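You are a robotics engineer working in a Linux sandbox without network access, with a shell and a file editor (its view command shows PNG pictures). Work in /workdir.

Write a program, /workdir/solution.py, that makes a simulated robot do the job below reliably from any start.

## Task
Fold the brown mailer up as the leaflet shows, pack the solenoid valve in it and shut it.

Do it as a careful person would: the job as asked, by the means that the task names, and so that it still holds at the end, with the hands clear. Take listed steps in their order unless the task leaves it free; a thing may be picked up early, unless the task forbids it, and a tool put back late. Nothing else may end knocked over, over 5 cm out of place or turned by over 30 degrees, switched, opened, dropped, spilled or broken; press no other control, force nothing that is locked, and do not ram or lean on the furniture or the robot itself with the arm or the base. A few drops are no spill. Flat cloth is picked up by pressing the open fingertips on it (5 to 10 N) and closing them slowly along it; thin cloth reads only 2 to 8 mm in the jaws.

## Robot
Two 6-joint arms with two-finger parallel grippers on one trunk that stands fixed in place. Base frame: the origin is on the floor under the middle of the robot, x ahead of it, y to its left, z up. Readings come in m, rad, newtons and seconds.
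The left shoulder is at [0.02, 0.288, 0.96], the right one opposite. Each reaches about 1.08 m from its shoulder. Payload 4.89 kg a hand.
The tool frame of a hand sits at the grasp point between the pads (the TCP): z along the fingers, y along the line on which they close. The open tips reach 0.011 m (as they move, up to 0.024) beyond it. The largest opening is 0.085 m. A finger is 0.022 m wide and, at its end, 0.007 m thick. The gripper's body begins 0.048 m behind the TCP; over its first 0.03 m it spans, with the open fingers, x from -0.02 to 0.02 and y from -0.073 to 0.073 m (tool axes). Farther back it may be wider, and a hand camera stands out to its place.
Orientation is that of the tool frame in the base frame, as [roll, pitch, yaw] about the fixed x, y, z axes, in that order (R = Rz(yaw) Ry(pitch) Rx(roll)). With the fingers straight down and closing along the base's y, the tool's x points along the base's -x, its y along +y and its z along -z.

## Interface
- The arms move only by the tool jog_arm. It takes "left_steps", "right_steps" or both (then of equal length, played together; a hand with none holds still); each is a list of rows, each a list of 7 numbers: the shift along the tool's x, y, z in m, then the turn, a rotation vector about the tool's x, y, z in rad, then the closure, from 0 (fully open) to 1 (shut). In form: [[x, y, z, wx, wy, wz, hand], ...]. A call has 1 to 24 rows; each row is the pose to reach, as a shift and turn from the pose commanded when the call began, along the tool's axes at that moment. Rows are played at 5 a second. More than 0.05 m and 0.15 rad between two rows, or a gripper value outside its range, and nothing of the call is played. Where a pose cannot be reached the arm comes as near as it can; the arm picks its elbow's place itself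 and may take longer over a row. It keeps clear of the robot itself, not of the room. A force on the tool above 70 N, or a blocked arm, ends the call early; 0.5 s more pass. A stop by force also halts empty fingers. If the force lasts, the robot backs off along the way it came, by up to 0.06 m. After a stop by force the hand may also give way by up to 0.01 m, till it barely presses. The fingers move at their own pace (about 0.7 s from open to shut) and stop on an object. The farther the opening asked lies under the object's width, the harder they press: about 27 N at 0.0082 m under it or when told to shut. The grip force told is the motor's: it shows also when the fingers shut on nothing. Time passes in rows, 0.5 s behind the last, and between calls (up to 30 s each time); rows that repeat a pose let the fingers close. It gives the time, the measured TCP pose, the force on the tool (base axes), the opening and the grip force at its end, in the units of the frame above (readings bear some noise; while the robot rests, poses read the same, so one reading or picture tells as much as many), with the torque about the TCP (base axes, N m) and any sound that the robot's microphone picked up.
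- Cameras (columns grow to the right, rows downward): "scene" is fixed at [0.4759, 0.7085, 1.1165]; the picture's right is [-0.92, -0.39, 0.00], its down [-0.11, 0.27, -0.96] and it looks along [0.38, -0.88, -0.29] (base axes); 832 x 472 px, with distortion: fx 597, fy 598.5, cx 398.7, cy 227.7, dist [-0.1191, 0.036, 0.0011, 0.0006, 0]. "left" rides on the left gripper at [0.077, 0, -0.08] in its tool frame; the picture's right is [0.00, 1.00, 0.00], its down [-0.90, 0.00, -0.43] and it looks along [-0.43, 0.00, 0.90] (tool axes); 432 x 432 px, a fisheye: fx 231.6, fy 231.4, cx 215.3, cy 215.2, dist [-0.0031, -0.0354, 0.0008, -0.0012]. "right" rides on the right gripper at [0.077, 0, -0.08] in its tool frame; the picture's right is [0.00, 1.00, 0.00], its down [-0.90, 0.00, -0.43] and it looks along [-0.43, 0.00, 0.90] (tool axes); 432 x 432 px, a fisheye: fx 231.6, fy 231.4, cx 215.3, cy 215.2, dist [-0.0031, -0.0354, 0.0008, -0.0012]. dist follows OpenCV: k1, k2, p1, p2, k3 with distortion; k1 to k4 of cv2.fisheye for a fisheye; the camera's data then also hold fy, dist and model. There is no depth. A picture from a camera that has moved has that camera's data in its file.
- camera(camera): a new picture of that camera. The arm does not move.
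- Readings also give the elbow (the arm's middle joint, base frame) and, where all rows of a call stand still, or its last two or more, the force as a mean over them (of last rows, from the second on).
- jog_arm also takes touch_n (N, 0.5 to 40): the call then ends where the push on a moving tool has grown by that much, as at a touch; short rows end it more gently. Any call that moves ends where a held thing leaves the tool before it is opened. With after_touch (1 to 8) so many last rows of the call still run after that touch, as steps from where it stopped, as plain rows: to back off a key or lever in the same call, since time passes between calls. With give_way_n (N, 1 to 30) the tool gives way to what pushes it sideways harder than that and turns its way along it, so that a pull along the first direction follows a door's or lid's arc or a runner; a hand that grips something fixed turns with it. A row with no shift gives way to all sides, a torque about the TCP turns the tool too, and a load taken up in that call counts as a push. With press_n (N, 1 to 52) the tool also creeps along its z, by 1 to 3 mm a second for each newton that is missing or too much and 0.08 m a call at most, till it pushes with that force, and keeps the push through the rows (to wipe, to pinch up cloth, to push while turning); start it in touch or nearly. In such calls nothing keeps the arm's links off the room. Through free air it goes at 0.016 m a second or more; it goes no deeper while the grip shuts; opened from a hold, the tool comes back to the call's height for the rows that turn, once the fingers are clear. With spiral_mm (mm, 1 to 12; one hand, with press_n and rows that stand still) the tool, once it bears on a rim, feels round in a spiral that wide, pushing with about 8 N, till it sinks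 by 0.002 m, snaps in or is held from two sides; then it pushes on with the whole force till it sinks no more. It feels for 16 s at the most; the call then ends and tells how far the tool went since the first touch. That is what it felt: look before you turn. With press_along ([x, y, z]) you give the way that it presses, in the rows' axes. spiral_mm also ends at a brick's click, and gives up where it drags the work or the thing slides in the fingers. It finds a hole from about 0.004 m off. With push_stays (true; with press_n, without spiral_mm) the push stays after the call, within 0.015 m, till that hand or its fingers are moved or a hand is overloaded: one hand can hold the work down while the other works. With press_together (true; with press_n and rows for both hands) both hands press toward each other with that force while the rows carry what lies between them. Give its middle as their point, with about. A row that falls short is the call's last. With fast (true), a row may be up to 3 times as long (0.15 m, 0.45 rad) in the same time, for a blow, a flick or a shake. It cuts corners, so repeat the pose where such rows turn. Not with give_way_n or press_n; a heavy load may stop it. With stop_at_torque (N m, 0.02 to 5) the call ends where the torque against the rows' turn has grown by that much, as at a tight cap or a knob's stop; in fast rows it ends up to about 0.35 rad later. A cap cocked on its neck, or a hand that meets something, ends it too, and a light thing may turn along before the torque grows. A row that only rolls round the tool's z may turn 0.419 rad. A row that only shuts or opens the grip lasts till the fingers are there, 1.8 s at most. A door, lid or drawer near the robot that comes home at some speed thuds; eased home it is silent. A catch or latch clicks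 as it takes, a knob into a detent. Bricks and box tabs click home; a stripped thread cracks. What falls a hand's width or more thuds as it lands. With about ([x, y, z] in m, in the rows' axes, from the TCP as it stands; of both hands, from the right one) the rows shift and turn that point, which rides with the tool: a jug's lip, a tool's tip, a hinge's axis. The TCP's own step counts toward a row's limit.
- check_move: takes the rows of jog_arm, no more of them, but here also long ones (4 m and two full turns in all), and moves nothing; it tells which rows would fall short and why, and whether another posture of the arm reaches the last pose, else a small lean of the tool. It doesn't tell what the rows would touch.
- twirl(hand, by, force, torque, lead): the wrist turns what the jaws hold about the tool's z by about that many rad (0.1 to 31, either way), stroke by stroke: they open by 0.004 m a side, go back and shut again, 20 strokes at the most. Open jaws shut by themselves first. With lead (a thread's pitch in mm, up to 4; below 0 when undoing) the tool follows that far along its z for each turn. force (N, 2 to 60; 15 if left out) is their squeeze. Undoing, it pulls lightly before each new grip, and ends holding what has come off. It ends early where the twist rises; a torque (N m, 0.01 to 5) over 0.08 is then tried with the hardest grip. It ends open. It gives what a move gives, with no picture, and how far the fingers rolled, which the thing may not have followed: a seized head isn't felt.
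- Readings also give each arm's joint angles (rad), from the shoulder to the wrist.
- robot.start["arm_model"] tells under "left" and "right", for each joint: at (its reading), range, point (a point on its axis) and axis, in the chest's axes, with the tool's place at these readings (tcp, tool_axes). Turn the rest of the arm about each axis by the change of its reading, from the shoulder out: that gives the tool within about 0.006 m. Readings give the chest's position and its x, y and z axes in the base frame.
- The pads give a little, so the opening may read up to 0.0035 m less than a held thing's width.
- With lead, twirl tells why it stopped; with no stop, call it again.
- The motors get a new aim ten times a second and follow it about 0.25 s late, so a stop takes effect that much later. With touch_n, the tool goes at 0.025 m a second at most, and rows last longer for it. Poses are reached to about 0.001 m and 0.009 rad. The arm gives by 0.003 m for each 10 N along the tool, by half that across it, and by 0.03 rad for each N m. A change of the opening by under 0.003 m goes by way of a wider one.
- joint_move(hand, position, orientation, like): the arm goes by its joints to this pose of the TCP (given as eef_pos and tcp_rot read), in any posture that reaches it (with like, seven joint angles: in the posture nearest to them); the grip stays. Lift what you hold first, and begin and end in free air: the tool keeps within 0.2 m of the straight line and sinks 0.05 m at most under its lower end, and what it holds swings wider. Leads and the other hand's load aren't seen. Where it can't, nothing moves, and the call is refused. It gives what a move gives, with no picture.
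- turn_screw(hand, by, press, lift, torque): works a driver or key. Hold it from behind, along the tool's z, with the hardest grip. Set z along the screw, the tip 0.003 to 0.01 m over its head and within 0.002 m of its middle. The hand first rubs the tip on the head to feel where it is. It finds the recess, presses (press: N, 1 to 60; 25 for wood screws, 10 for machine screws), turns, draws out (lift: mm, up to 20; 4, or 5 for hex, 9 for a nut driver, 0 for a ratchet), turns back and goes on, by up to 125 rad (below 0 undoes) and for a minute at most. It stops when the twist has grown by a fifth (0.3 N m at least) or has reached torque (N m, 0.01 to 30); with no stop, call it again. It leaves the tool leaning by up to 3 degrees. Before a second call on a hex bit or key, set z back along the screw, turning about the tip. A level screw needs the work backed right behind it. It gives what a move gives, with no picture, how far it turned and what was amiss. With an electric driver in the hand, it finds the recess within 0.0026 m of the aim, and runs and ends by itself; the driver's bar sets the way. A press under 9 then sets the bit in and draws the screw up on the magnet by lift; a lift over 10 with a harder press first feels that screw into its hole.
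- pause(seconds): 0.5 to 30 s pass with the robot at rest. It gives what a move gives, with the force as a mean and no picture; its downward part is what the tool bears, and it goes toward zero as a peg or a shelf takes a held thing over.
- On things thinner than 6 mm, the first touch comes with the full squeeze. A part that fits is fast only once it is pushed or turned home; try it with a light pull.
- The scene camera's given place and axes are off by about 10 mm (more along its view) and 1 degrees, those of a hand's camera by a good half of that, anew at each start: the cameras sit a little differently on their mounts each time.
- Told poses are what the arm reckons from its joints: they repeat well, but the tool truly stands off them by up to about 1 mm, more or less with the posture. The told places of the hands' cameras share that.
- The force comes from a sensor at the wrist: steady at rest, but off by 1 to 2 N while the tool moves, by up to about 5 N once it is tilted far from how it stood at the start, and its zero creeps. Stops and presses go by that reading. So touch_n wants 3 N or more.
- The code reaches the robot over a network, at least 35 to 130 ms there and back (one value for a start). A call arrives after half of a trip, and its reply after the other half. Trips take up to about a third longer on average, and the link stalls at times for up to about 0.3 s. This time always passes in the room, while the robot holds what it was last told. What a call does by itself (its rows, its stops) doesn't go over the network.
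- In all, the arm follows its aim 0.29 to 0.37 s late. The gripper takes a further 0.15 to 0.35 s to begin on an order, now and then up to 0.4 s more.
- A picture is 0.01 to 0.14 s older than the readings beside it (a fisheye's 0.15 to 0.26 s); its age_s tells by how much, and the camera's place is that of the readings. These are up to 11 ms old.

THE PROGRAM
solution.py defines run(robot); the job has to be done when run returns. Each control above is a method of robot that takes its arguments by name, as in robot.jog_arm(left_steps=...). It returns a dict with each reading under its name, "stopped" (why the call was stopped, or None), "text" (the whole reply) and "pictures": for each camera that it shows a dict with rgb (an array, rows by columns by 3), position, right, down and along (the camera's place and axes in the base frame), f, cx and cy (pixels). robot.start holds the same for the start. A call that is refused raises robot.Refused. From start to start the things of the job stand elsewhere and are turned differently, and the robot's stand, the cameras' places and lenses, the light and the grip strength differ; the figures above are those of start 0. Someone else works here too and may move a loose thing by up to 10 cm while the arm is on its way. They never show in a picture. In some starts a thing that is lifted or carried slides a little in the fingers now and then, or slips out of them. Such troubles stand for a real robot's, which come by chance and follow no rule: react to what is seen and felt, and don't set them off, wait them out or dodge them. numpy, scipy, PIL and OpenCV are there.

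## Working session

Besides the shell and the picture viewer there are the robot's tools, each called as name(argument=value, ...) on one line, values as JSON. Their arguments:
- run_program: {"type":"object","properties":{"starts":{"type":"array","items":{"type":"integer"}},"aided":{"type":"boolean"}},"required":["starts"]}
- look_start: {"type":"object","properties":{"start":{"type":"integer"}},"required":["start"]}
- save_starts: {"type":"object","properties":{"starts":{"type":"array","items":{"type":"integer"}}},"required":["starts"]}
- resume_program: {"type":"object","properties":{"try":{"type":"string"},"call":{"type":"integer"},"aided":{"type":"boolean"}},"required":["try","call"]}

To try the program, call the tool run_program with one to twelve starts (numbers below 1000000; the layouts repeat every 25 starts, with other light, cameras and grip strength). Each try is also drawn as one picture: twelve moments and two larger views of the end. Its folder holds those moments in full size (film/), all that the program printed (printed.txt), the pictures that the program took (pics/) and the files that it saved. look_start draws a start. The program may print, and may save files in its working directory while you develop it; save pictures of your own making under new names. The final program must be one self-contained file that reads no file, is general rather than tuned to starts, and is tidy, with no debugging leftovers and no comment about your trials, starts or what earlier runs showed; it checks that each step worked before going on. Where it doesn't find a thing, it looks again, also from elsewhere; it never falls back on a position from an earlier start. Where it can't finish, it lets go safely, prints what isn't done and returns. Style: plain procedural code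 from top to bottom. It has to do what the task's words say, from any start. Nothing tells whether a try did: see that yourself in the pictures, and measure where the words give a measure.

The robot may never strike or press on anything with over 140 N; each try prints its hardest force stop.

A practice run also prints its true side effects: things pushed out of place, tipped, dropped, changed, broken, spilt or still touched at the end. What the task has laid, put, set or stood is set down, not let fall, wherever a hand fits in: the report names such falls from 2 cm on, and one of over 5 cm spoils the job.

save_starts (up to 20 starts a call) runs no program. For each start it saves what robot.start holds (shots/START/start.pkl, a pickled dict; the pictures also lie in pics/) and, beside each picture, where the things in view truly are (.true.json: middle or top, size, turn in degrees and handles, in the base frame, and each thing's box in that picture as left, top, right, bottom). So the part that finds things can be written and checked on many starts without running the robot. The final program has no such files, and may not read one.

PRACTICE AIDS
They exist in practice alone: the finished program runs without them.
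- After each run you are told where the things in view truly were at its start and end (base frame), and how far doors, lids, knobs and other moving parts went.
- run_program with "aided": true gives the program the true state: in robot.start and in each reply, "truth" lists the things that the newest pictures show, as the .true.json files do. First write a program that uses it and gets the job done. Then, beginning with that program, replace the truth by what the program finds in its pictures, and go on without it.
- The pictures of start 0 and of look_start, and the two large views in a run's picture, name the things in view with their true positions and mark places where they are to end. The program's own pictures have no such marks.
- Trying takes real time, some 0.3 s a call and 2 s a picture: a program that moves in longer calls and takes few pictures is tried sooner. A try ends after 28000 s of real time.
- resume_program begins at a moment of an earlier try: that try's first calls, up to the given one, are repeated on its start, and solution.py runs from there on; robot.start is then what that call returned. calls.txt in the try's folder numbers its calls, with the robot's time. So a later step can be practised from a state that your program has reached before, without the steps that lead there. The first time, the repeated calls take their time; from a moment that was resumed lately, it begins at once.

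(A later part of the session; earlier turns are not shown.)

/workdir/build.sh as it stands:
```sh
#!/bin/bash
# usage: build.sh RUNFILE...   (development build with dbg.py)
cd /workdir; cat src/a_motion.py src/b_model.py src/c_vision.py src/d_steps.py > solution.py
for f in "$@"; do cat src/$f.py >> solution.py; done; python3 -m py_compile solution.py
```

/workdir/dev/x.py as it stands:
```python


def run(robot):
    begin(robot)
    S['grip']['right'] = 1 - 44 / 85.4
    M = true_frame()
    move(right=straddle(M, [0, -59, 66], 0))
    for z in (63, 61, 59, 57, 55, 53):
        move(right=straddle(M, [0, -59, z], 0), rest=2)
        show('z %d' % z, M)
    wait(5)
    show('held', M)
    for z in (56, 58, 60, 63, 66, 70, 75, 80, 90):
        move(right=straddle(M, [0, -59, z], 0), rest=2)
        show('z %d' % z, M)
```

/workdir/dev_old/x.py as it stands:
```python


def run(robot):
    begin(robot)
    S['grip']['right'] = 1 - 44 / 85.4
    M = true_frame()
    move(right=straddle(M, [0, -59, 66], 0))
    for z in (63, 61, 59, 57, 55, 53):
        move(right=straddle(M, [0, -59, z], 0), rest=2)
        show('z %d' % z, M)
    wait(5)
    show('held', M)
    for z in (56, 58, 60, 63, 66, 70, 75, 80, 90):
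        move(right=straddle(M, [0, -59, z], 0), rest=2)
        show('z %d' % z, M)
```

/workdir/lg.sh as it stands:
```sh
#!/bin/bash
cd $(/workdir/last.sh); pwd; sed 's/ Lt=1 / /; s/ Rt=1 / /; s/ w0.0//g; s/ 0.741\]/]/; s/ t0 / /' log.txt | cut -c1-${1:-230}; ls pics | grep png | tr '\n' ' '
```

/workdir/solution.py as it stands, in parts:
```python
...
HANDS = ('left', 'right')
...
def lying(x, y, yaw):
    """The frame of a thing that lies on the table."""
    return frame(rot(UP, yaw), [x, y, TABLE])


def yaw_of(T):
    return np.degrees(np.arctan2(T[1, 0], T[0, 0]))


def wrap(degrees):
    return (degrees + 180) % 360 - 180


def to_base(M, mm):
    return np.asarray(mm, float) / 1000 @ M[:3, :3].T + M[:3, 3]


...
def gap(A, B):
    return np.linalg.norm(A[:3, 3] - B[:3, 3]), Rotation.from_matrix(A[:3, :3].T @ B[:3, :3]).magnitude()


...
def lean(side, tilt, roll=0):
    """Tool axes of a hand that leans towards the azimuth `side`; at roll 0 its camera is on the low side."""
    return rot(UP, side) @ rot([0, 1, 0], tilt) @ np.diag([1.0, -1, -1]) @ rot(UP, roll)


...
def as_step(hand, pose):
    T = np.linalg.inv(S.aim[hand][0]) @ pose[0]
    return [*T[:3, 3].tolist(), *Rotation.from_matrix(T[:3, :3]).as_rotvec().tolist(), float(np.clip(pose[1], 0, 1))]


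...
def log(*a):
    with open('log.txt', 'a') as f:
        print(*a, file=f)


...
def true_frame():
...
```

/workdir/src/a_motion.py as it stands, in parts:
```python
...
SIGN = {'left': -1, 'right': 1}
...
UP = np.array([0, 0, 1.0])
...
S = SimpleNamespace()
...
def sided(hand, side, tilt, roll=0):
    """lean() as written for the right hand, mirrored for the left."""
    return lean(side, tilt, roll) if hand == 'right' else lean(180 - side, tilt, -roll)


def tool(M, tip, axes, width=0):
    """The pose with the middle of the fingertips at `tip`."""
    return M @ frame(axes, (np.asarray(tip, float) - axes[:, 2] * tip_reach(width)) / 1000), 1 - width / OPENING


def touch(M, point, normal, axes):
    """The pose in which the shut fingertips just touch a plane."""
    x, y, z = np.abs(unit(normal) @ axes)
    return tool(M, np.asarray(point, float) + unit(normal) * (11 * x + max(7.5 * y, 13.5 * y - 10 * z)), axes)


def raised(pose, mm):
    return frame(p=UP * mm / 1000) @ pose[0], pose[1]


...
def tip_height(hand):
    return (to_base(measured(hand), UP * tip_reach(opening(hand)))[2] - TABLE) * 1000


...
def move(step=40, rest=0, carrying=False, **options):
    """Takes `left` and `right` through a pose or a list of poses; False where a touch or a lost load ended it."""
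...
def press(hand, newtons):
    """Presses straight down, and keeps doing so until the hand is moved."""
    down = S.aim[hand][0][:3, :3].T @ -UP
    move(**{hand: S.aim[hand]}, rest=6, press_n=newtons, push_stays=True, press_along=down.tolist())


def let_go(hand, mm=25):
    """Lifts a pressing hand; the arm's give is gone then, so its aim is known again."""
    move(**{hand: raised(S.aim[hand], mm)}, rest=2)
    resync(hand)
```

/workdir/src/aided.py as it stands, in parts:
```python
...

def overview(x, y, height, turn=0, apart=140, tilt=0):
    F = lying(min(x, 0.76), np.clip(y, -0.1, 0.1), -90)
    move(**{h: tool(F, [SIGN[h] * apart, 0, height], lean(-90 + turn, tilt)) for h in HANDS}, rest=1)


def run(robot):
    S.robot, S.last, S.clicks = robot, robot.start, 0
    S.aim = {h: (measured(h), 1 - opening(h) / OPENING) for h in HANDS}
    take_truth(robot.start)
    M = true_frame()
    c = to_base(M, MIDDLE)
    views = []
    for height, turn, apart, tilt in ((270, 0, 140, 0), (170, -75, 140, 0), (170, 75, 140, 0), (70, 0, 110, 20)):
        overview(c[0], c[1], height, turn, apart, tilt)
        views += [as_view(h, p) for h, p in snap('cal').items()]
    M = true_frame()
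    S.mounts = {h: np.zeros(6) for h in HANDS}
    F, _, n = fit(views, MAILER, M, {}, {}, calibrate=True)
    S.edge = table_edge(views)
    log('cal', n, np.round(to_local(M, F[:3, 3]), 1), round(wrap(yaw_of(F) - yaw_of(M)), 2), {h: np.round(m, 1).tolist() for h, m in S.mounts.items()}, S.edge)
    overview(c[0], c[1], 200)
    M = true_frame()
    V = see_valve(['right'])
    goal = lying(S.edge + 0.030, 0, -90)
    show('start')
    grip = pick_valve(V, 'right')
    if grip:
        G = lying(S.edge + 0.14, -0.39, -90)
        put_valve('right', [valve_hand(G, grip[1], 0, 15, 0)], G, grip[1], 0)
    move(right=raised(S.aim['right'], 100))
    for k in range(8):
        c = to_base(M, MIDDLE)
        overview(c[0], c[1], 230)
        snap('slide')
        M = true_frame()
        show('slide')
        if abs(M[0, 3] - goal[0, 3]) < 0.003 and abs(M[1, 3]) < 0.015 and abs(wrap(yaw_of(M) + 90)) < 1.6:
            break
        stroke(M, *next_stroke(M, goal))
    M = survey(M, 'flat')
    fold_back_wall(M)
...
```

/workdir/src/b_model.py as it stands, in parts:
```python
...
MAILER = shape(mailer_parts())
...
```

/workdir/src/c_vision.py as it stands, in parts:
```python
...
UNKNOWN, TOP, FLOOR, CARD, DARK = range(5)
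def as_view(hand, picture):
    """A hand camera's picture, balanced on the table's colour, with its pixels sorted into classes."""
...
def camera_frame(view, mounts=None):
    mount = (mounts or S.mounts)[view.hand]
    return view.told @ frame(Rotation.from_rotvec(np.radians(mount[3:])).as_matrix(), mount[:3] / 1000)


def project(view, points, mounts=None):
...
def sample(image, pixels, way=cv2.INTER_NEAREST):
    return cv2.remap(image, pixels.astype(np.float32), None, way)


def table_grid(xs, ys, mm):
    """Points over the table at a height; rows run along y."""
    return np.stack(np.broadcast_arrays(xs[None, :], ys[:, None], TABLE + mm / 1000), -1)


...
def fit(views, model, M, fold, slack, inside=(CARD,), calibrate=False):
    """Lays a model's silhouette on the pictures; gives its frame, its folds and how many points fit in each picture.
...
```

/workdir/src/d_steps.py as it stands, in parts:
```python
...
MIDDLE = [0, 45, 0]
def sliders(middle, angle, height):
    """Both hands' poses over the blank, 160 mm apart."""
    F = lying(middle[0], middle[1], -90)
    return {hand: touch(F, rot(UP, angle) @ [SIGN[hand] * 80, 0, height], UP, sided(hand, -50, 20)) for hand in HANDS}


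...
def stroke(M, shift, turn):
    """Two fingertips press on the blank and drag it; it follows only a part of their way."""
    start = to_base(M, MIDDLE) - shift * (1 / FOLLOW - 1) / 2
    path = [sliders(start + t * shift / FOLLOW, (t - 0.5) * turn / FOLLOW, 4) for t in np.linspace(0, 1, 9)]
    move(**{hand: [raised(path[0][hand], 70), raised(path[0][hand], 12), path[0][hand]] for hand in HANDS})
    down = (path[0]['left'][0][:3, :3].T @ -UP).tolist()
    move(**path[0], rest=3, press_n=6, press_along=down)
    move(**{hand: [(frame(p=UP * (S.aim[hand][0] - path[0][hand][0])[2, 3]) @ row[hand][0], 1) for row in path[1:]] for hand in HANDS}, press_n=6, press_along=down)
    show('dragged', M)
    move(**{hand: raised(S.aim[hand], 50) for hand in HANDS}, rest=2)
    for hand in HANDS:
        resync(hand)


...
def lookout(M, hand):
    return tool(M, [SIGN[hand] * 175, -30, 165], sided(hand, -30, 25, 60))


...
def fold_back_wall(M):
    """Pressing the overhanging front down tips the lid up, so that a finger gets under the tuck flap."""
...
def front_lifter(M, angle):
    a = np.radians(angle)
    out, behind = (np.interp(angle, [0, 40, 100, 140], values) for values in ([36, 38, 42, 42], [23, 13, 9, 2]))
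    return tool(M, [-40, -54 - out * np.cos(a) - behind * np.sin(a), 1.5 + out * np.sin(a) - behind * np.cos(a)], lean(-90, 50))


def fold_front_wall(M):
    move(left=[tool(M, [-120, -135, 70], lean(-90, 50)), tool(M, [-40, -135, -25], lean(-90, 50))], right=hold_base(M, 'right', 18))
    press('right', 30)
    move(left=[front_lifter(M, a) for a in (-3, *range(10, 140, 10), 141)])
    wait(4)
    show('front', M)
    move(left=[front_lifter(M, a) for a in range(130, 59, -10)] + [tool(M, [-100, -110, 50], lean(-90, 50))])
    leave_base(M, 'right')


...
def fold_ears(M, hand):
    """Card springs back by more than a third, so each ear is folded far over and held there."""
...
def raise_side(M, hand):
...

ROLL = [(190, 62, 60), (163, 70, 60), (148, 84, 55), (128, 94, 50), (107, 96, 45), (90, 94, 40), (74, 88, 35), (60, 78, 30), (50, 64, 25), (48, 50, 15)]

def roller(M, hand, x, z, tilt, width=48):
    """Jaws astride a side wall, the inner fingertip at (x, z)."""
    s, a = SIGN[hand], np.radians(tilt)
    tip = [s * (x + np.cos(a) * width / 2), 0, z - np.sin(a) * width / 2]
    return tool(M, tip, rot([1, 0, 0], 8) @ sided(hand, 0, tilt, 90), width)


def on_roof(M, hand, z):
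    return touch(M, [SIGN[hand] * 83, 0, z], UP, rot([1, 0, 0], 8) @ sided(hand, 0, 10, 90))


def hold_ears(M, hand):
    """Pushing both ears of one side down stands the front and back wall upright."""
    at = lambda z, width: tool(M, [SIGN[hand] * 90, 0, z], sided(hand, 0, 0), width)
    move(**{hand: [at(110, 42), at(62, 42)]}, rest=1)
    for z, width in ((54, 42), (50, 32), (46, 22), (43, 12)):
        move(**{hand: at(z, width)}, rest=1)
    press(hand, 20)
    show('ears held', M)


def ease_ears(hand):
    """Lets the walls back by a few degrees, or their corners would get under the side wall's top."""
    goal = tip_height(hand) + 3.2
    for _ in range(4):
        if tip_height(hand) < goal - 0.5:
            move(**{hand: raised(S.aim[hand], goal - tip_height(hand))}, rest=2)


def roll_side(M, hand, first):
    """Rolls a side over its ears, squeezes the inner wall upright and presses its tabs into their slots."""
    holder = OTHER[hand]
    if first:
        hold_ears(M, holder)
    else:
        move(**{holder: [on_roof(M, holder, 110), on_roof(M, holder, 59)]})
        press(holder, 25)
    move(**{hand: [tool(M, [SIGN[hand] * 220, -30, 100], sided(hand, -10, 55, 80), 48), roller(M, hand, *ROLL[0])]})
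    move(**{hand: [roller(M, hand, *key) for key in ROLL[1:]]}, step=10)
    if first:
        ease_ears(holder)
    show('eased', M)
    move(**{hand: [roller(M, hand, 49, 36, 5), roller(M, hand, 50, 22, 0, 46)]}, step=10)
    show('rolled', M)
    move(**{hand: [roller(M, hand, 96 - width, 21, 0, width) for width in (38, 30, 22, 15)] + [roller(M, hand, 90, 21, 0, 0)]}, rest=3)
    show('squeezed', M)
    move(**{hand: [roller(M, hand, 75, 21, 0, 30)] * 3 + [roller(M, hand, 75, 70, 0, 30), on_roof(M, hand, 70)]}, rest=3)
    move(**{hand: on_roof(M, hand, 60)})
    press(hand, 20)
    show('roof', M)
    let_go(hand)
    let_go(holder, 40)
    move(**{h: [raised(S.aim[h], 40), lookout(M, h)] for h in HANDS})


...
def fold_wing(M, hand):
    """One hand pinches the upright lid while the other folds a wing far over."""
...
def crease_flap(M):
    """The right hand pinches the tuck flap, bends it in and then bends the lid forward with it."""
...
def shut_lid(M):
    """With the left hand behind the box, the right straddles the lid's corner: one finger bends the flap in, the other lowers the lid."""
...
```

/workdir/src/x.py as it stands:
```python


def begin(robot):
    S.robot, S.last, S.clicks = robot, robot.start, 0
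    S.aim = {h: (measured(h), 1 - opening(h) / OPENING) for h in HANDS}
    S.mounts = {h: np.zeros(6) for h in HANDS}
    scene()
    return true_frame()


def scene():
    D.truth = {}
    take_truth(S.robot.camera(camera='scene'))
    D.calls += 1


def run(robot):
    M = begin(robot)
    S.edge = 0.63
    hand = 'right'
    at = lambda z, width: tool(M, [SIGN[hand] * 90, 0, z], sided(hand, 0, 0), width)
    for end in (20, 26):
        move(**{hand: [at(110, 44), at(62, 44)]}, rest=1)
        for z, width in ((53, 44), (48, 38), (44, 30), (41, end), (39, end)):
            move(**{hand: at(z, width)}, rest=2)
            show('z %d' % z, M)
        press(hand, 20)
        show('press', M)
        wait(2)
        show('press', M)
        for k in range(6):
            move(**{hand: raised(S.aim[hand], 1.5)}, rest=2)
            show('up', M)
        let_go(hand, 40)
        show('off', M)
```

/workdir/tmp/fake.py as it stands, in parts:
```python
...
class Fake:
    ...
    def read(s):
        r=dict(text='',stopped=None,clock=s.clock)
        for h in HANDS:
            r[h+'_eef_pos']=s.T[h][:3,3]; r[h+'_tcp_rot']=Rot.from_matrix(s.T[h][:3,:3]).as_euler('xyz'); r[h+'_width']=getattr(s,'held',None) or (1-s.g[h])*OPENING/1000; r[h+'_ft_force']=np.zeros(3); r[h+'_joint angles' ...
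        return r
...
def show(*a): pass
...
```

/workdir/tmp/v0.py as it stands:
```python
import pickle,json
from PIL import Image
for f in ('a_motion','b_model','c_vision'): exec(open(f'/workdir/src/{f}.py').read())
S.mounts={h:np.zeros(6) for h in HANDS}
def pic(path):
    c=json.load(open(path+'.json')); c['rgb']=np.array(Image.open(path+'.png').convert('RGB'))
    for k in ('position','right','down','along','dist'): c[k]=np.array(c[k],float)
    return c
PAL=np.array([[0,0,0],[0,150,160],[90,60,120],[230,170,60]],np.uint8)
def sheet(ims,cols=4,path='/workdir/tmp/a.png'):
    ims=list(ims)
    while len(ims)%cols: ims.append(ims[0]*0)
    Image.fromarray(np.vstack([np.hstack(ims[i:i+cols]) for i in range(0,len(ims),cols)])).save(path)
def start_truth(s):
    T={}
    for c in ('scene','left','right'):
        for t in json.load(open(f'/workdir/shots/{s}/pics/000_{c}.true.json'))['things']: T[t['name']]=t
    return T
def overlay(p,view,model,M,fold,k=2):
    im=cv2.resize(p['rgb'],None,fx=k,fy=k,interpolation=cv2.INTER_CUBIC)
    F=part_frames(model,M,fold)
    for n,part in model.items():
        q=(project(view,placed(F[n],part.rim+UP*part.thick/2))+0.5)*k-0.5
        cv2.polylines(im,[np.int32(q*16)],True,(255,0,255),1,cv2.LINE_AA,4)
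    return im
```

```bash
cd /workdir && python3 - <<'EOF'
s=open('src/d_steps.py').read()
s=s.replace("""    move(**{hand: [at(110, 42), at(62, 42)]}, rest=1)
    for z, width in ((54, 42), (50, 32), (46, 22), (43, 12)):
        move(**{hand: at(z, width)}, rest=1)
    press(hand, 20)
""","""    move(**{hand: [at(110, 44), at(62, 44)]}, rest=1)
    for z, width in ((53, 44), (48, 38), (44, 30), (40, 20)):
        move(**{hand: at(z, width)}, rest=2)
    press(hand, 20)
""")
s=s.replace("""    goal = tip_height(hand) + 3.2
    for _ in range(4):
        if tip_height(hand) < goal - 0.5:
            move(**{hand: raised(S.aim[hand], goal - tip_height(hand))}, rest=2)
""","""    goal = tip_height(hand) + 4.2
    move(**{hand: raised(S.aim[hand], 8)}, rest=2)
    for _ in range(4):
        show('easing', S.M)
        if abs(goal - tip_height(hand)) > 0.5:
            move(**{hand: raised(S.aim[hand], goal - tip_height(hand))}, rest=2)
""")
open('src/d_steps.py','w').write(s)
s=open('src/x.py').read()
s=s[:s.index('def run')]+'''def run(robot):
    M = S.M = begin(robot)
    S.edge = 0.63
    hand = 'left'
    hold_ears(M, 'right')
    move(**{hand: [tool(M, [SIGN[hand] * 220, -30, 100], sided(hand, -10, 55, 80), 48), roller(M, hand, *ROLL[0])]})
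    move(**{hand: [roller(M, hand, *key) for key in ROLL[1:7]]}, step=10)
    show('half', M)
    ease_ears('right')
    for key in ROLL[7:] + [(49, 36, 5), (50, 22, 0, 46)]:
        move(**{hand: roller(M, hand, *key)}, step=10, rest=1)
        show(str(key), M)
    for width in (38, 30, 22, 15, 11, 7):
        move(**{hand: roller(M, hand, 95.5 - max(width, 9), 24, 0, width)}, rest=2)
        show('w %d' % width, M)
    move(**{hand: raised(S.aim[hand], -6)}, rest=2)
    show('down', M)
    move(**{hand: roller(M, hand, 75, 18, 0, 30)}, rest=3)
    show('open', M)
    move(**{hand: [roller(M, hand, 75, 90, 0, 30), on_roof(M, hand, 90)]}, rest=3)
    show('clear', M)
    move(**{hand: on_roof(M, hand, 60)})
    press(hand, 20)
    show('roof', M)
    let_go(hand)
    let_go('right', 40)
    show('end', M)
'''
open('src/x.py','w').write(s)
EOF
./build.sh dbg x; cat > sh.sh <<'EOF'
#!/bin/bash
/workdir/lg.sh ${1:-230} | sed 's/box \[\(.*\)\] y/\1 y/; s/[LR][FB]e=\(8[89]\|9[01]\) //g; s/Ro=4. //g'
EOF
chmod +x sh.sh
```

```text
(no output)
```

resume_program(try="029_start4", call=180, aided=true)

```text
start 4: the program ran to its end; ended at 372 s after 30 calls; force stops 0; side effects: none; picture: runs/032_start4/film.png
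truly, at the start (base frame, m): brown mailer middle [0.789, -0.03, 0.741], turned 35.0 degrees; solenoid valve middle [0.903, -0.323, 0.753], turned 88.0 degrees; brown mailer inside top [0.787, -0.027, 0.743], turned 35.0 degrees; brown mailer left lid wing middle [0.613, 0.046, 0.741], turned to 0.0 degrees (shut 90.0, open 0.0); brown mailer tuck flap middle [0.655, 0.165, 0.741], turned to -0.0 degrees (shut 90.0, open 0.0); brown mailer lid middle [0.698, 0.103, 0.741], turned to -0.0 degrees (shut 90.0, open 0.0); brown mailer left back ear middle [0.651, -0.029, 0.741], turned to 0.0 degrees (shut 90.0, open 0.0); brown mailer back wall middle [0.743, 0.037, 0.741], turned to -0.0 degrees (shut 90.0, open 0.0); brown mailer left inner wall middle [0.639, -0.134, 0.741], turned to 0.0 degrees (shut 90.0, open 0.0); brown mailer right lid wing middle [0.781, 0.161, 0.741], turned to 0.0 degrees (shut 90.0, open 0.0); brown mailer left wall top middle [0.664, -0.116, 0.741], turned to 0.0 degrees (shut 90.0, open 0.0); brown mailer left outer wall middle [0.69, -0.099, 0.741], turned to -0.0 degrees (shut 90.0, open 0.0); brown mailer left front ear middle [0.741, -0.161, 0.741], turned to -0.0 degrees (shut 90.0, open 0.0); brown mailer right back ear middle [0.838, 0.1, 0.741], turned to 0.0 degrees (shut 90.0, open 0.0)
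truly, at the end (base frame, m): brown mailer middle [0.663, 0.001, 0.741], turned -88.0 degrees; solenoid valve middle [0.782, -0.39, 0.753], turned 90.0 degrees; brown mailer inside top [0.667, 0.001, 0.743], turned -88.0 degrees; brown mailer left wall top middle [0.66, 0.091, 0.797], turned to 85.4 degrees (shut 90.0, open 0.0); brown mailer left inner wall middle [0.66, 0.087, 0.77], turned to 93.8 degrees (shut 90.0, open 0.0); brown mailer right lid wing middle [0.725, -0.099, 0.85], turned to -0.5 degrees (shut 90.0, open 0.0); brown mailer left outer wall middle [0.66, 0.094, 0.769], turned to 89.5 degrees (shut 90.0, open 0.0); brown mailer left lid wing middle [0.719, 0.105, 0.85], turned to -0.9 degrees (shut 90.0, open 0.0); brown mailer left front ear middle [0.629, 0.09, 0.768], turned to 89.5 degrees (shut 90.0, open 0.0); brown mailer right wall top middle [0.667, -0.134, 0.782], turned to -0.0 degrees (shut 90.0, open 0.0); brown mailer right inner wall middle [0.667, -0.156, 0.804], turned to -0.0 degrees (shut 90.0, open 0.0); brown mailer left back ear middle [0.691, 0.092, 0.768], turned to 89.4 degrees (shut 90.0, open 0.0); brown mailer right front ear middle [0.634, -0.092, 0.768], turned to 84.4 degrees (shut 90.0, open 0.0); brown mailer right back ear middle [0.697, -0.09, 0.768], turned to 85.6 degrees (shut 90.0, open 0.0); brown mailer right outer wall middle [0.666, -0.112, 0.761], turned to 44.4 degrees (shut 90.0, open 0.0); brown mailer lid middle [0.721, 0.003, 0.849], turned to -1.5 degrees (shut 90.0, open 0.0)
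truly, parts that move: brown mailer left lid wing turns from 90 (shut) to 0 (open) degrees: 0 at the start, -1.2 to 1.3 on the way, -0.9 at the end; brown mailer tuck flap turns from 90 (shut) to 0 (open) degrees: -0 at the start, -0 to 0.9 on the way, 0.9 at the end; brown mailer lid turns from 90 (shut) to 0 (open) degrees: -0 at the start, -11.7 to 0.6 on the way, -1.5 at the end; brown mailer left back ear turns from 90 (shut) to 0 (open) degrees: 0 at the start, 0 to 90.5 on the way, 89.4 at the end; brown mailer back wall turns from 90 (shut) to 0 (open) degrees: -0 at the start, -0 to 92.5 on the way, 88.4 at the end; brown mailer left inner wall turns from 90 (shut) to 0 (open) degrees: 0 at the start, 0 to 108.9 on the way, 93.8 at the end; brown mailer right lid wing turns from 90 (shut) to 0 (open) degrees: 0 at the start, -0.5 to 0.3 on the way, -0.5 at the end; brown mailer left wall top turns from 90 (shut) to 0 (open) degrees: 0 at the start, 0 to 99.4 on the way, 85.4 at the end
```

```bash
cd /workdir; ./sh.sh
```

```text
/workdir/runs/032_start4
[7 332s] ears held: 0.66, -0.002, y-88 F=93 B=92 lid=-10 | r 90,2,37.0 F1,-2,15 w22
[9 338s] half: 0.66, -0.002, y-88 F=93 Lo=88 Lt=23 Li=16 | l -94,0,76.2 F-3,-0,2 w48 | r 90,2,35.0 F-0,-2,19 w23
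[10 340s] easing: 0.66, -0.002, 0.742 y-88 F=90 Lo=90 Lt=23 Li=13 | l -94,-0,75.4 F-2,-0,2 w48 | r 90,1,37.2 F1,-0,6 w22
[11 341s] easing: 0.66, -0.003, 0.742 y-88 F=89 Lo=90 Lt=23 Li=13 | l -94,-0,75.4 F-2,-0,2 w48 | r 90,1,38.6 F0,-0,5 w22
[12 342s] easing: 0.66, -0.003, 0.742 y-88 F=89 Lo=90 Lt=23 Li=13 | l -94,-0,75.4 F-2,-0,2 w48 | r 90,1,38.7 F0,-0,5 w22
[12 342s] easing: 0.66, -0.003, 0.742 y-88 F=89 Lo=90 Lt=23 Li=13 | l -94,-0,75.4 F-2,-0,2 w48 | r 90,1,38.7 F0,-0,5 w22
[13 344s] (60, 78, 30): 0.66, -0.003, y-88 F=88 Lo=90 Lt=46 Li=14 | l -82,0,66.8 F-3,-1,2 w48 | r 90,0,39.0 F1,-0,5 w22
[14 345s] (50, 64, 25): 0.66, -0.003, y-88 F=88 Lo=90 Lt=71 Li=12 | l -72,1,55.0 F-1,0,3 w48 | r 90,0,39.1 F0,-0,4 w22
[15 346s] (48, 50, 15): 0.66, -0.003, y-88 F=88 Lo=90 Lt=90 Li=12 | l -71,0,44.7 F-1,-1,2 w48 | r 90,1,39.3 F1,-1,5 w22
[16 348s] (49, 36, 5): 0.66, -0.003, y-88 F=88 Lo=90 Lt=99 Li=19 | l -73,1,35.6 F-0,-0,3 w48 | r 90,1,39.4 F0,-1,5 w22
[17 350s] (50, 22, 0, 46): 0.66, -0.003, y-88 F=88 B=88 Lo=90 Lt=99 Li=35 | l -73,0,23.2 F1,-1,1 w46 | r 90,1,39.4 F-0,-1,5 w22
[18 351s] w 38: 0.661, -0.003, y-88 F=88 Lo=90 Lt=99 Li=39 | l -77,0,24.8 F1,0,1 w38 | r 90,1,39.5 F-0,-1,5 w22
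[19 352s] w 30: 0.661, -0.002, y-88 F=88 Lo=90 Lt=99 Li=48 | l -80,0,24.5 F1,-1,1 w30 | r 90,1,39.6 F-0,-1,5 w22
[20 354s] w 22: 0.661, -0.001, y-89 F=88 Lo=90 Lt=99 Li=60 | l -85,0,24.5 F-0,0,1 w22 | r 90,1,39.6 F-0,-1,5 w22
[21 356s] w 15: 0.661, 0.0, 0.742 y-89 F=88 RFe=87 Lo=89 Lt=94 Li=68 | l -87,0,25.3 F2,1,1 w20 | r 90,1,39.7 F-0,-1,5 w22
[22 358s] w 11: 0.661, 0.0, 0.742 y-89 F=88 RFe=86 Lo=89 Lt=85 Li=80 | l -88,0,24.8 F2,1,2 w18 | r 90,1,39.7 F-0,-1,6 w22
[23 360s] w 7: 0.661, 0.0, y-89 F=88 RFe=86 Lo=90 Lt=71 Li=109 | l -92,0,25.3 F-1,0,3 w9 | r 90,1,39.8 F0,-0,6 w22
[24 361s] down: 0.661, 0.0, y-89 F=88 RFe=86 Lo=90 Lt=72 Li=108 | l -91,0,25.2 F-4,-4,15 w9 | r 90,0,39.8 F1,-0,5 w22
[25 364s] open: 0.661, 0.0, y-89 F=88 RFe=86 Lo=90 Lt=78 Li=101 | l -90,0,19.2 F-1,-0,1 w30 | r 90,1,39.8 F1,-1,6 w22
[26 366s] clear: 0.661, 0.0, y-89 lid=-4 RFe=86 Lo=90 Lt=79 Li=100 | l -84,0,94.1 F-0,0,0 w0 | r 90,1,39.8 F1,-1,6 w22
   ! 28 ['heard: click, click']
[28 369s] roof: 0.661, 0.0, y-89 F=89 RFe=86 Lo=90 Lt=85 Li=94 | l -81,0,54.9 F2,-2,13 w0 | r 90,1,39.8 F0,-0,6 w22
[30 372s] end: 0.663, 0.001, y-88 RFe=84 RBe=86 Lo=90 Lt=85 Li=94 | l -83,0,71.1 F-0,-0,-0 w0 | r 90,0,76.6 F0,-1,0 w20
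218_scene.png 
```

```bash
cd /workdir && python3 - <<'EOF'
s=open('src/d_steps.py').read()
s=s.replace("""    move(**{hand: [roller(M, hand, *key) for key in ROLL[1:]]}, step=10)
    if first:
        ease_ears(holder)
    show('eased', M)
    move(**{hand: [roller(M, hand, 49, 36, 5), roller(M, hand, 50, 22, 0, 46)]}, step=10)
    show('rolled', M)
    move(**{hand: [roller(M, hand, 96 - width, 21, 0, width) for width in (38, 30, 22, 15)] + [roller(M, hand, 90, 21, 0, 0)]}, rest=3)
    show('squeezed', M)
    move(**{hand: [roller(M, hand, 75, 21, 0, 30)] * 3 + [roller(M, hand, 75, 70, 0, 30), on_roof(M, hand, 70)]}, rest=3)
    move(**{hand: on_roof(M, hand, 60)})
""","""    move(**{hand: [roller(M, hand, *key) for key in ROLL[1:7]]}, step=10)
    if first:
        ease_ears(holder)
    show('eased', M)
    move(**{hand: [roller(M, hand, *key) for key in ROLL[7:]]}, step=8)
    show('rolled', M)
    move(**{hand: [roller(M, hand, 95.5 - max(width, 10), 23, 0, width) for width in (42, 38, 34, 30, 26, 22, 18, 14, 10, 5)]}, rest=4)
    show('squeezed', M)
    move(**{hand: roller(M, hand, 75, 19, 0, 30)}, rest=4)
    move(**{hand: [roller(M, hand, 75, 90, 0, 30), on_roof(M, hand, 90)]}, rest=4)
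    show('released', M)
    move(**{hand: on_roof(M, hand, 60)})
""").replace("(50, 64, 25), (48, 50, 15)]","(50, 64, 25), (48, 50, 15), (49, 36, 5), (49, 23, 0)]").replace("        show('easing', S.M)\n","").replace("raised(S.aim[hand], 8)}","raised(S.aim[hand], 9)}")
s=s.replace("[tool(M, [-120, -135, 70], lean(-90, 50)), tool(M, [-40, -135, -25], lean(-90, 50))]","[tool(M, [-120, -126, 70], lean(-105, 50)), tool(M, [-55, -126, -25], lean(-105, 50))]")
s=s.replace("return tool(M, [-40, -54 - out * np.cos(a) - behind * np.sin(a), 1.5 + out * np.sin(a) - behind * np.cos(a)], lean(-90, 50))","return tool(M, [-40, -54 - out * np.cos(a) - behind * np.sin(a), 1.5 + out * np.sin(a) - behind * np.cos(a)], lean(np.interp(angle, [0, 40], [-100, -90]), 50))")
open('src/d_steps.py','w').write(s)
s=open('src/x.py').read()
s=s[:s.index('def run')]+'''def overview(x, y, height, turn=0, apart=140, tilt=0):
    F = lying(min(x, 0.76), np.clip(y, -0.1, 0.1), -90)
    move(**{h: tool(F, [SIGN[h] * apart, 0, height], lean(-90 + turn, tilt)) for h in HANDS}, rest=1)


def run(robot):
    global move, wait, resync, show
    import traceback
    M0 = begin(robot)
    M = lying(0.6, 0, -90)
    move(**{h: lookout(M, h) for h in HANDS}, rest=2)
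    real, keep = dict(S.aim), (move, wait, resync, show)
    def checked(step=40, rest=0, carrying=False, **o):
        ways = {h: (o[h] if isinstance(o[h], list) else [o[h]]) if h in o else [S.aim[h]] for h in HANDS}
        n = max(map(len, ways.values()))
        rows = {h: [S.aim[h]] + [w[min(i, len(w) - 1)] for i in range(n)] for h, w in ways.items()}
        if all(gap(rows[h][0][0], p[0])[0] < 1e-4 for h in HANDS for p in rows[h]):
            return True
        end = {h: rows[h][-1] for h in HANDS}
        S.aim = real
        try:
            t = robot.check_move(**{h + '_steps': [as_step(h, p) for p in rows[h][:24]] for h in HANDS})['text']
        except robot.Refused as e:
            t = 'refused ' + str(e)
        t = ' / '.join(l for l in t.split('\\n') if not l.startswith(('clock', 'chest', 'left_', 'right_')))
        if t not in seen or 'row' in t and 'short' in t:
            log(edge, [f'{f.name}:{f.lineno}' for f in traceback.extract_stack()[-3:-1]], t[:300])
        seen.add(t)
        S.aim = end
        return True
    move, wait, resync, show, seen = checked, lambda s: 0, lambda h: 0, lambda *a: 0, set()
    for edge in (0.54, 0.56):
        S.edge, M = edge, lying(edge + 0.03, 0, -90)
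        fold_back_wall(M); fold_front_wall(M)
        for h in HANDS: fold_ears(M, h)
        for h in HANDS: raise_side(M, h)
        if edge == 0.54:
            for h in HANDS: roll_side(M, h, h == 'left')
            M = lying(edge + 0.065, 0, -90)
            for h in HANDS: fold_wing(M, h)
            crease_flap(M); shut_lid(M)
    move, wait, resync, show = keep
    S.aim = real
    M = M0
    for newtons, radius in ((6, 105), (15, 105), (3, 105), (25, 105), (15, 80)):
        globals().update(NEWTONS=newtons, RADIUS=radius)
        c = to_base(M, MIDDLE)
        overview(c[0], c[1], 150)
        stroke(M, np.array([0, 0.02, 0]), -35)
        N = true_frame()
        log('slide', newtons, radius, np.round((to_base(N, MIDDLE) - c) * 1000), round(wrap(yaw_of(N) - yaw_of(M))))
        M = N
'''
open('src/x.py','w').write(s)
EOF
./build.sh dbg x; sed -i 's/SIGN\[hand\] \* 80, 0, height/SIGN[hand] * RADIUS, 0, height/; s/press_n=6/press_n=NEWTONS/' solution.py
```

```text
(no output)
```

run_program(starts=[4], aided=true)

```text
start 4: the program ran to its end; ended at 61 s after 157 calls; force stops 0; side effects: none; picture: runs/033_start4/film.png
truly, at the start (base frame, m): brown mailer middle [0.789, -0.03, 0.741], turned 35.0 degrees; solenoid valve middle [0.903, -0.323, 0.753], turned 88.0 degrees; brown mailer inside top [0.787, -0.027, 0.743], turned 35.0 degrees; brown mailer left lid wing middle [0.613, 0.046, 0.741], turned to 0.0 degrees (shut 90.0, open 0.0); brown mailer tuck flap middle [0.655, 0.165, 0.741], turned to -0.0 degrees (shut 90.0, open 0.0); brown mailer lid middle [0.698, 0.103, 0.741], turned to -0.0 degrees (shut 90.0, open 0.0); brown mailer left back ear middle [0.651, -0.029, 0.741], turned to 0.0 degrees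 (shut 90.0, open 0.0); brown mailer back wall middle [0.743, 0.037, 0.741], turned to -0.0 degrees (shut 90.0, open 0.0); brown mailer left inner wall middle [0.639, -0.134, 0.741], turned to 0.0 degrees (shut 90.0, open 0.0); brown mailer right lid wing middle [0.781, 0.161, 0.741], turned to 0.0 degrees (shut 90.0, open 0.0); brown mailer left wall top middle [0.664, -0.116, 0.741], turned to 0.0 degrees (shut 90.0, open 0.0); brown mailer left outer wall middle [0.69, -0.099, 0.741], turned to -0.0 degrees (shut 90.0, open 0.0); brown mailer left front ear middle [0.741, -0.161, 0.741], turned to -0.0 degrees (shut 90.0, open 0.0); brown mailer right back ear middle [0.838, 0.1, 0.741], turned to 0.0 degrees (shut 90.0, open 0.0)
truly, at the end (base frame, m): brown mailer middle [0.721, 0.068, 0.742], turned -67.0 degrees; solenoid valve middle [0.903, -0.323, 0.753], turned 88.0 degrees; brown mailer inside top [0.724, 0.07, 0.743], turned -67.0 degrees; brown mailer left back ear middle [0.75, 0.204, 0.742], turned to 1.0 degrees (shut 90.0, open 0.0); brown mailer left lid wing middle [0.83, 0.226, 0.742], turned to 0.8 degrees (shut 90.0, open 0.0); brown mailer back wall middle [0.796, 0.1, 0.741], turned to -0.0 degrees (shut 90.0, open 0.0); brown mailer front wall middle [0.646, 0.036, 0.742], turned to 0.2 degrees (shut 90.0, open 0.0); brown mailer right outer wall middle [0.768, -0.043, 0.742], turned to 0.2 degrees (shut 90.0, open 0.0); brown mailer right front ear middle [0.692, -0.068, 0.742], turned to 0.6 degrees (shut 90.0, open 0.0); brown mailer lid middle [0.869, 0.132, 0.742], turned to 0.1 degrees (shut 90.0, open 0.0); brown mailer right wall top middle [0.78, -0.071, 0.742], turned to -0.0 degrees (shut 90.0, open 0.0); brown mailer left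 outer wall middle [0.673, 0.179, 0.742], turned to 0.1 degrees (shut 90.0, open 0.0); brown mailer right back ear middle [0.839, -0.005, 0.742], turned to 1.1 degrees (shut 90.0, open 0.0); brown mailer left wall top middle [0.661, 0.208, 0.742], turned to -0.1 degrees (shut 90.0, open 0.0); brown mailer right inner wall middle [0.792, -0.099, 0.742], turned to 0.0 degrees (shut 90.0, open 0.0); brown mailer tuck flap middle [0.939, 0.162, 0.742], turned to 0.8 degrees (shut 90.0, open 0.0)
truly, parts that move: brown mailer left lid wing turns from 90 (shut) to 0 (open) degrees: 0 at the start, 0 to 0.8 on the way, 0.8 at the end; brown mailer tuck flap turns from 90 (shut) to 0 (open) degrees: -0 at the start, -0 to 0.8 on the way, 0.8 at the end; brown mailer lid turns from 90 (shut) to 0 (open) degrees: -0 at the start, -0 to 0.1 on the way, 0.1 at the end; brown mailer left back ear turns from 90 (shut) to 0 (open) degrees: 0 at the start, 0 to 1.1 on the way, 1 at the end; brown mailer back wall turns from 90 (shut) to 0 (open) degrees: -0 at the start, -0.1 to -0 on the way, -0 at the end; brown mailer left inner wall turns from 90 (shut) to 0 (open) degrees: 0 at the start, 0 to 0 on the way, -0 at the end; brown mailer right lid wing turns from 90 (shut) to 0 (open) degrees: 0 at the start, 0 to 1.2 on the way, 1.2 at the end; brown mailer left wall top turns from 90 (shut) to 0 (open) degrees: 0 at the start, -0.1 to 0 on the way, -0.1 at the end
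```

```bash
cd /workdir; ./sh.sh 330
```

```text
/workdir/runs/033_start4
0.54 ['run:895', 'fold_back_wall:485'] right hand would fall short: row 4 (row 4: the arm would meet the robot's body; short by 0.012 m and 0.0 rad; no clear posture reaches the last pose from here; it does with the tool turned by [-0.122, 0.0, -0.227] rad about the base axes)
0.54 ['run:895', 'fold_back_wall:486'] right hand would fall short: row 2 (row 2: the arm would meet the robot's body; short by 0.012 m and 0.0 rad; no clear posture reaches the last pose from here; it does with the tool turned by [-0.087, 0.192, -0.157] rad about the base axes)
0.54 ['run:895', 'fold_back_wall:488'] every row is in reach
0.54 ['run:895', 'fold_back_wall:489'] right hand would fall short: row 2 (row 2: the arm would meet the robot's body; short by 0.026 m and 0.0 rad; another posture of the arm reaches the last pose)
0.54 ['run:895', 'fold_front_wall:507'] left hand would fall short: row 3, 4 (row 3: the arm would meet the robot's body; short by 0.052 m and 0.0 rad; no clear posture reaches the last pose from here; it does with the tool turned by [-0.07, 0.209, -0.14] rad about the base axes)
0.54 ['run:895', 'fold_front_wall:509'] left hand would fall short: row 1, 2 (row 1: the arm would meet the robot's body; short by 0.023 m and 0.07 rad; another posture of the arm reaches the last pose)
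0.54 ['run:897', 'raise_side:562'] left hand would fall short: row 3, 4 (row 3: the arm would meet the robot's body; short by 0.054 m and 0.0 rad; no clear posture reaches the last pose from here; it does with the tool turned by [-0.105, 0.192, -0.157] rad about the base axes)
0.54 ['run:897', 'raise_side:564'] left hand would fall short: row 1 (row 1: the arm would meet the robot's body; short by 0.018 m and 0.07 rad; another posture of the arm reaches the last pose)
0.54 ['run:897', 'raise_side:562'] right hand would fall short: row 3, 4 (row 3: the arm would meet the robot's body; short by 0.054 m and 0.0 rad; no clear posture reaches the last pose from here; it does with the tool turned by [-0.105, 0.192, -0.157] rad about the base axes)
0.54 ['run:897', 'raise_side:564'] right hand would fall short: row 1 (row 1: the arm would meet the robot's body; short by 0.018 m and 0.07 rad; another posture of the arm reaches the last pose)
0.56 ['run:895', 'fold_front_wall:507'] left hand would fall short: row 3, 4 (row 3: the arm would meet the robot's body; short by 0.031 m and 0.0 rad; no clear posture reaches the last pose from here; it does with the tool turned by [-0.157, 0.035, -0.192] rad about the base axes)
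0.56 ['run:895', 'fold_front_wall:509'] left hand would fall short: row 1 (row 1: the arm would meet the robot's body; short by 0.01 m and 0.035 rad; another posture of the arm reaches the last pose)
[6 20s] dragged: 0.78, -0.02, y18  | l 105,118,6.7 F-1,4,6 w0 | r -77,11,6.6 F-0,-3,5 w0
slide 6 105 [ 3. 16.  0.] -17
[11 30s] dragged: 0.761, -0.005, 0.742 y-5  | l 78,145,6.4 F-5,5,14 w0 | r -62,-11,6.2 F3,-6,14 w0
slide 15 105 [-1. 17.  0.] -23
[16 40s] dragged: 0.747, 0.008, 0.742 y-14  | l 34,168,6.8 F-2,2,4 w0 | r -39,-29,6.6 F1,-2,2 w0
slide 3 105 [-7. 12.  0.] -9
[21 50s] dragged: 0.73, 0.037, 0.742 y-44  | l 13,172,6.3 F-10,1,23 w0 | r -20,-35,6.1 F12,-5,24 w0
slide 25 105 [ 2. 18.  0.] -30
[26 60s] dragged: 0.721, 0.068, y-67  | l -44,137,6.6 F-6,-2,12 w0 | r 12,-12,5.7 F7,-1,14 w0
slide 15 80 [ 2. 16.  0.] -23
000_left.png 000_right.png 000_scene.png 001_scene.png 
```

```bash
cd /workdir && cat > tmp/e3.py <<'EOF'
exec(open('/workdir/tmp/v0.py').read())
out=[]
for s in range(25):
    ps=[pic(f'shots/{s}/pics/000_{h}') for h in HANDS]; vs=[as_view(h,p) for h,p in zip(HANDS,ps)]
    m=start_truth(s)['brown mailer']; S.mounts={h:np.zeros(6) for h in HANDS}
    M=lying(*m['centre'][:2],m['yaw']); M2,_,n=fit(vs,MAILER,M,{},{},calibrate=True)
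    xs,ys=np.arange(0.45,0.8,0.001),np.arange(-0.3,0.3,0.01); e=[]
    for v in vs:
        k=sample(v.kind,project(v,table_grid(xs,ys,0))); e+=list(xs[(k==TOP).argmax(1)])
    c=[camera_frame(v)[0,3] for v in vs]
    out.append(round(float(np.percentile(e,30)-(M2[0,3]-M[0,3])),3))
print(out)
EOF
python3 tmp/e3.py
python3 - <<'EOF'
s=open('src/x.py').read()
s=s[:s.index('def run')]+'''def run(robot):
    begin(robot)
    M = lying(0.58, 0, -90)
    move(**{h: lookout(M, h) for h in HANDS}, rest=2)
    def ok(pose):
        t = robot.check_move(left_steps=[as_step('left', p) for p in (raised(pose, 100), pose)])['text']
        return 'every row' in t
    def least(make):
        lo, hi = 0.48, 0.62
        for _ in range(5):
            mid = (lo + hi) / 2
            lo, hi = (lo, mid) if ok(make(lying(mid + 0.03, 0, -90))) else (mid, hi)
        return round(hi, 3)
    for x in (-40, -65):
        for tilt in (42, 50):
            log('front', x, tilt, [(side, least(lambda M: tool(M, [x, -124, -22], lean(side, tilt)))) for side in (-90, -105, -120, -135)])
    for tilt in (48, 55):
        log('side', tilt, [(side, least(lambda M: tool(M, [-138, -75, -28], lean(side, tilt)))) for side in (-90, -105)])
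    log('seesaw', [(tilt, least(lambda M: touch(M, [0, -80, -13], UP, lean(-90, tilt)))) for tilt in (45, 52, 60)])
'''
open('src/x.py','w').write(s)
EOF
./build.sh dbg x
```

```text
[0.574, 0.453, 0.453, 0.625, 0.455, 0.579, 0.572, 0.621, 0.621, 0.566, 0.574, 0.578, 0.575, 0.573, 0.572, 0.452, 0.573, 0.572, 0.574, 0.564, 0.576, 0.574, 0.575, 0.572, 0.572]
```

run_program(starts=[9], aided=true)

```text
start 9: the program ran to its end; ended at 8 s after 117 calls; force stops 0; side effects: none; picture: runs/034_start9/film.png
truly, at the start (base frame, m): brown mailer middle [0.655, -0.272, 0.741], turned -88.0 degrees; solenoid valve middle [0.911, -0.48, 0.753], turned 37.0 degrees; brown mailer inside top [0.659, -0.272, 0.743], turned -88.0 degrees; brown mailer left inner wall middle [0.648, -0.09, 0.741], turned to 0.0 degrees (shut 90.0, open 0.0); brown mailer right front ear middle [0.58, -0.389, 0.741], turned to -0.0 degrees (shut 90.0, open 0.0); brown mailer left wall top middle [0.649, -0.12, 0.741], turned to 0.0 degrees (shut 90.0, open 0.0); brown mailer left front ear middle [0.571, -0.162, 0.741], turned to -0.0 degrees (shut 90.0, open 0.0); brown mailer left outer wall middle [0.65, -0.151, 0.741], turned to -0.0 degrees (shut 90.0, open 0.0); brown mailer right inner wall middle [0.663, -0.454, 0.741], turned to 0.0 degrees (shut 90.0, open 0.0); brown mailer right wall top middle [0.662, -0.424, 0.741], turned to 0.0 degrees (shut 90.0, open 0.0); brown mailer right outer wall middle [0.66, -0.393, 0.741], turned to -0.0 degrees (shut 90.0, open 0.0); brown mailer left back ear middle [0.731, -0.155, 0.741], turned to 0.0 degrees (shut 90.0, open 0.0); brown mailer front wall middle [0.574, -0.275, 0.741], turned to -0.0 degrees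 (shut 90.0, open 0.0); brown mailer left lid wing middle [0.813, -0.163, 0.741], turned to 0.0 degrees (shut 90.0, open 0.0); brown mailer right back ear middle [0.74, -0.382, 0.741], turned to 0.0 degrees (shut 90.0, open 0.0); brown mailer back wall middle [0.737, -0.268, 0.741], turned to -0.0 degrees (shut 90.0, open 0.0)
truly, at the end (base frame, m): brown mailer middle [0.655, -0.272, 0.741], turned -88.0 degrees; solenoid valve middle [0.911, -0.48, 0.753], turned 37.0 degrees; brown mailer inside top [0.659, -0.272, 0.743], turned -88.0 degrees; brown mailer left front ear middle [0.571, -0.162, 0.741], turned to -0.0 degrees (shut 90.0, open 0.0); brown mailer front wall middle [0.574, -0.275, 0.741], turned to -0.0 degrees (shut 90.0, open 0.0); brown mailer left outer wall middle [0.65, -0.151, 0.741], turned to -0.0 degrees (shut 90.0, open 0.0); brown mailer left wall top middle [0.649, -0.12, 0.741], turned to 0.0 degrees (shut 90.0, open 0.0); brown mailer left inner wall middle [0.648, -0.09, 0.741], turned to 0.0 degrees (shut 90.0, open 0.0); brown mailer left back ear middle [0.731, -0.155, 0.741], turned to 0.0 degrees (shut 90.0, open 0.0); brown mailer right front ear middle [0.58, -0.389, 0.741], turned to -0.0 degrees (shut 90.0, open 0.0); brown mailer back wall middle [0.737, -0.268, 0.741], turned to -0.0 degrees (shut 90.0, open 0.0); brown mailer right outer wall middle [0.66, -0.393, 0.741], turned to -0.0 degrees (shut 90.0, open 0.0); brown mailer right wall top middle [0.662, -0.424, 0.741], turned to 0.0 degrees (shut 90.0, open 0.0); brown mailer left lid wing middle [0.813, -0.163, 0.741], turned to 0.0 degrees (shut 90.0, open 0.0); brown mailer right back ear middle [0.74, -0.382, 0.741], turned to 0.0 degrees (shut 90.0, open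 0.0); brown mailer lid middle [0.817, -0.265, 0.741], turned to -0.0 degrees (shut 90.0, open 0.0)
truly, parts that move: brown mailer left inner wall turns from 90 (shut) to 0 (open) degrees: 0 at the start, 0 to 0 on the way, 0 at the end; brown mailer right front ear turns from 90 (shut) to 0 (open) degrees: -0 at the start, -0 to -0 on the way, -0 at the end; brown mailer left wall top turns from 90 (shut) to 0 (open) degrees: 0 at the start, 0 to 0 on the way, 0 at the end; brown mailer left front ear turns from 90 (shut) to 0 (open) degrees: -0 at the start, -0 to -0 on the way, -0 at the end; brown mailer left outer wall turns from 90 (shut) to 0 (open) degrees: -0 at the start, -0 to -0 on the way, -0 at the end; brown mailer right inner wall turns from 90 (shut) to 0 (open) degrees: 0 at the start, 0 to 0 on the way, 0 at the end; brown mailer right wall top turns from 90 (shut) to 0 (open) degrees: 0 at the start, 0 to 0 on the way, 0 at the end; brown mailer right outer wall turns from 90 (shut) to 0 (open) degrees: -0 at the start, -0 to -0 on the way, -0 at the end
```

```bash
cd /workdir; ./sh.sh 330
```

```text
/workdir/runs/034_start9
front -40 42 [(-90, 0.484), (-105, 0.519), (-120, 0.506), (-135, 0.484)]
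front -40 50 [(-90, 0.572), (-105, 0.568), (-120, 0.546), (-135, 0.524)]
front -65 42 [(-90, 0.484), (-105, 0.519), (-120, 0.511), (-135, 0.484)]
front -65 50 [(-90, 0.576), (-105, 0.568), (-120, 0.55), (-135, 0.528)]
side 48 [(-90, 0.528), (-105, 0.524)]
side 55 [(-90, 0.537), (-105, 0.532)]
seesaw [(45, 0.484), (52, 0.524), (60, 0.541)]
000_left.png 000_right.png 000_scene.png 001_scene.png 
```

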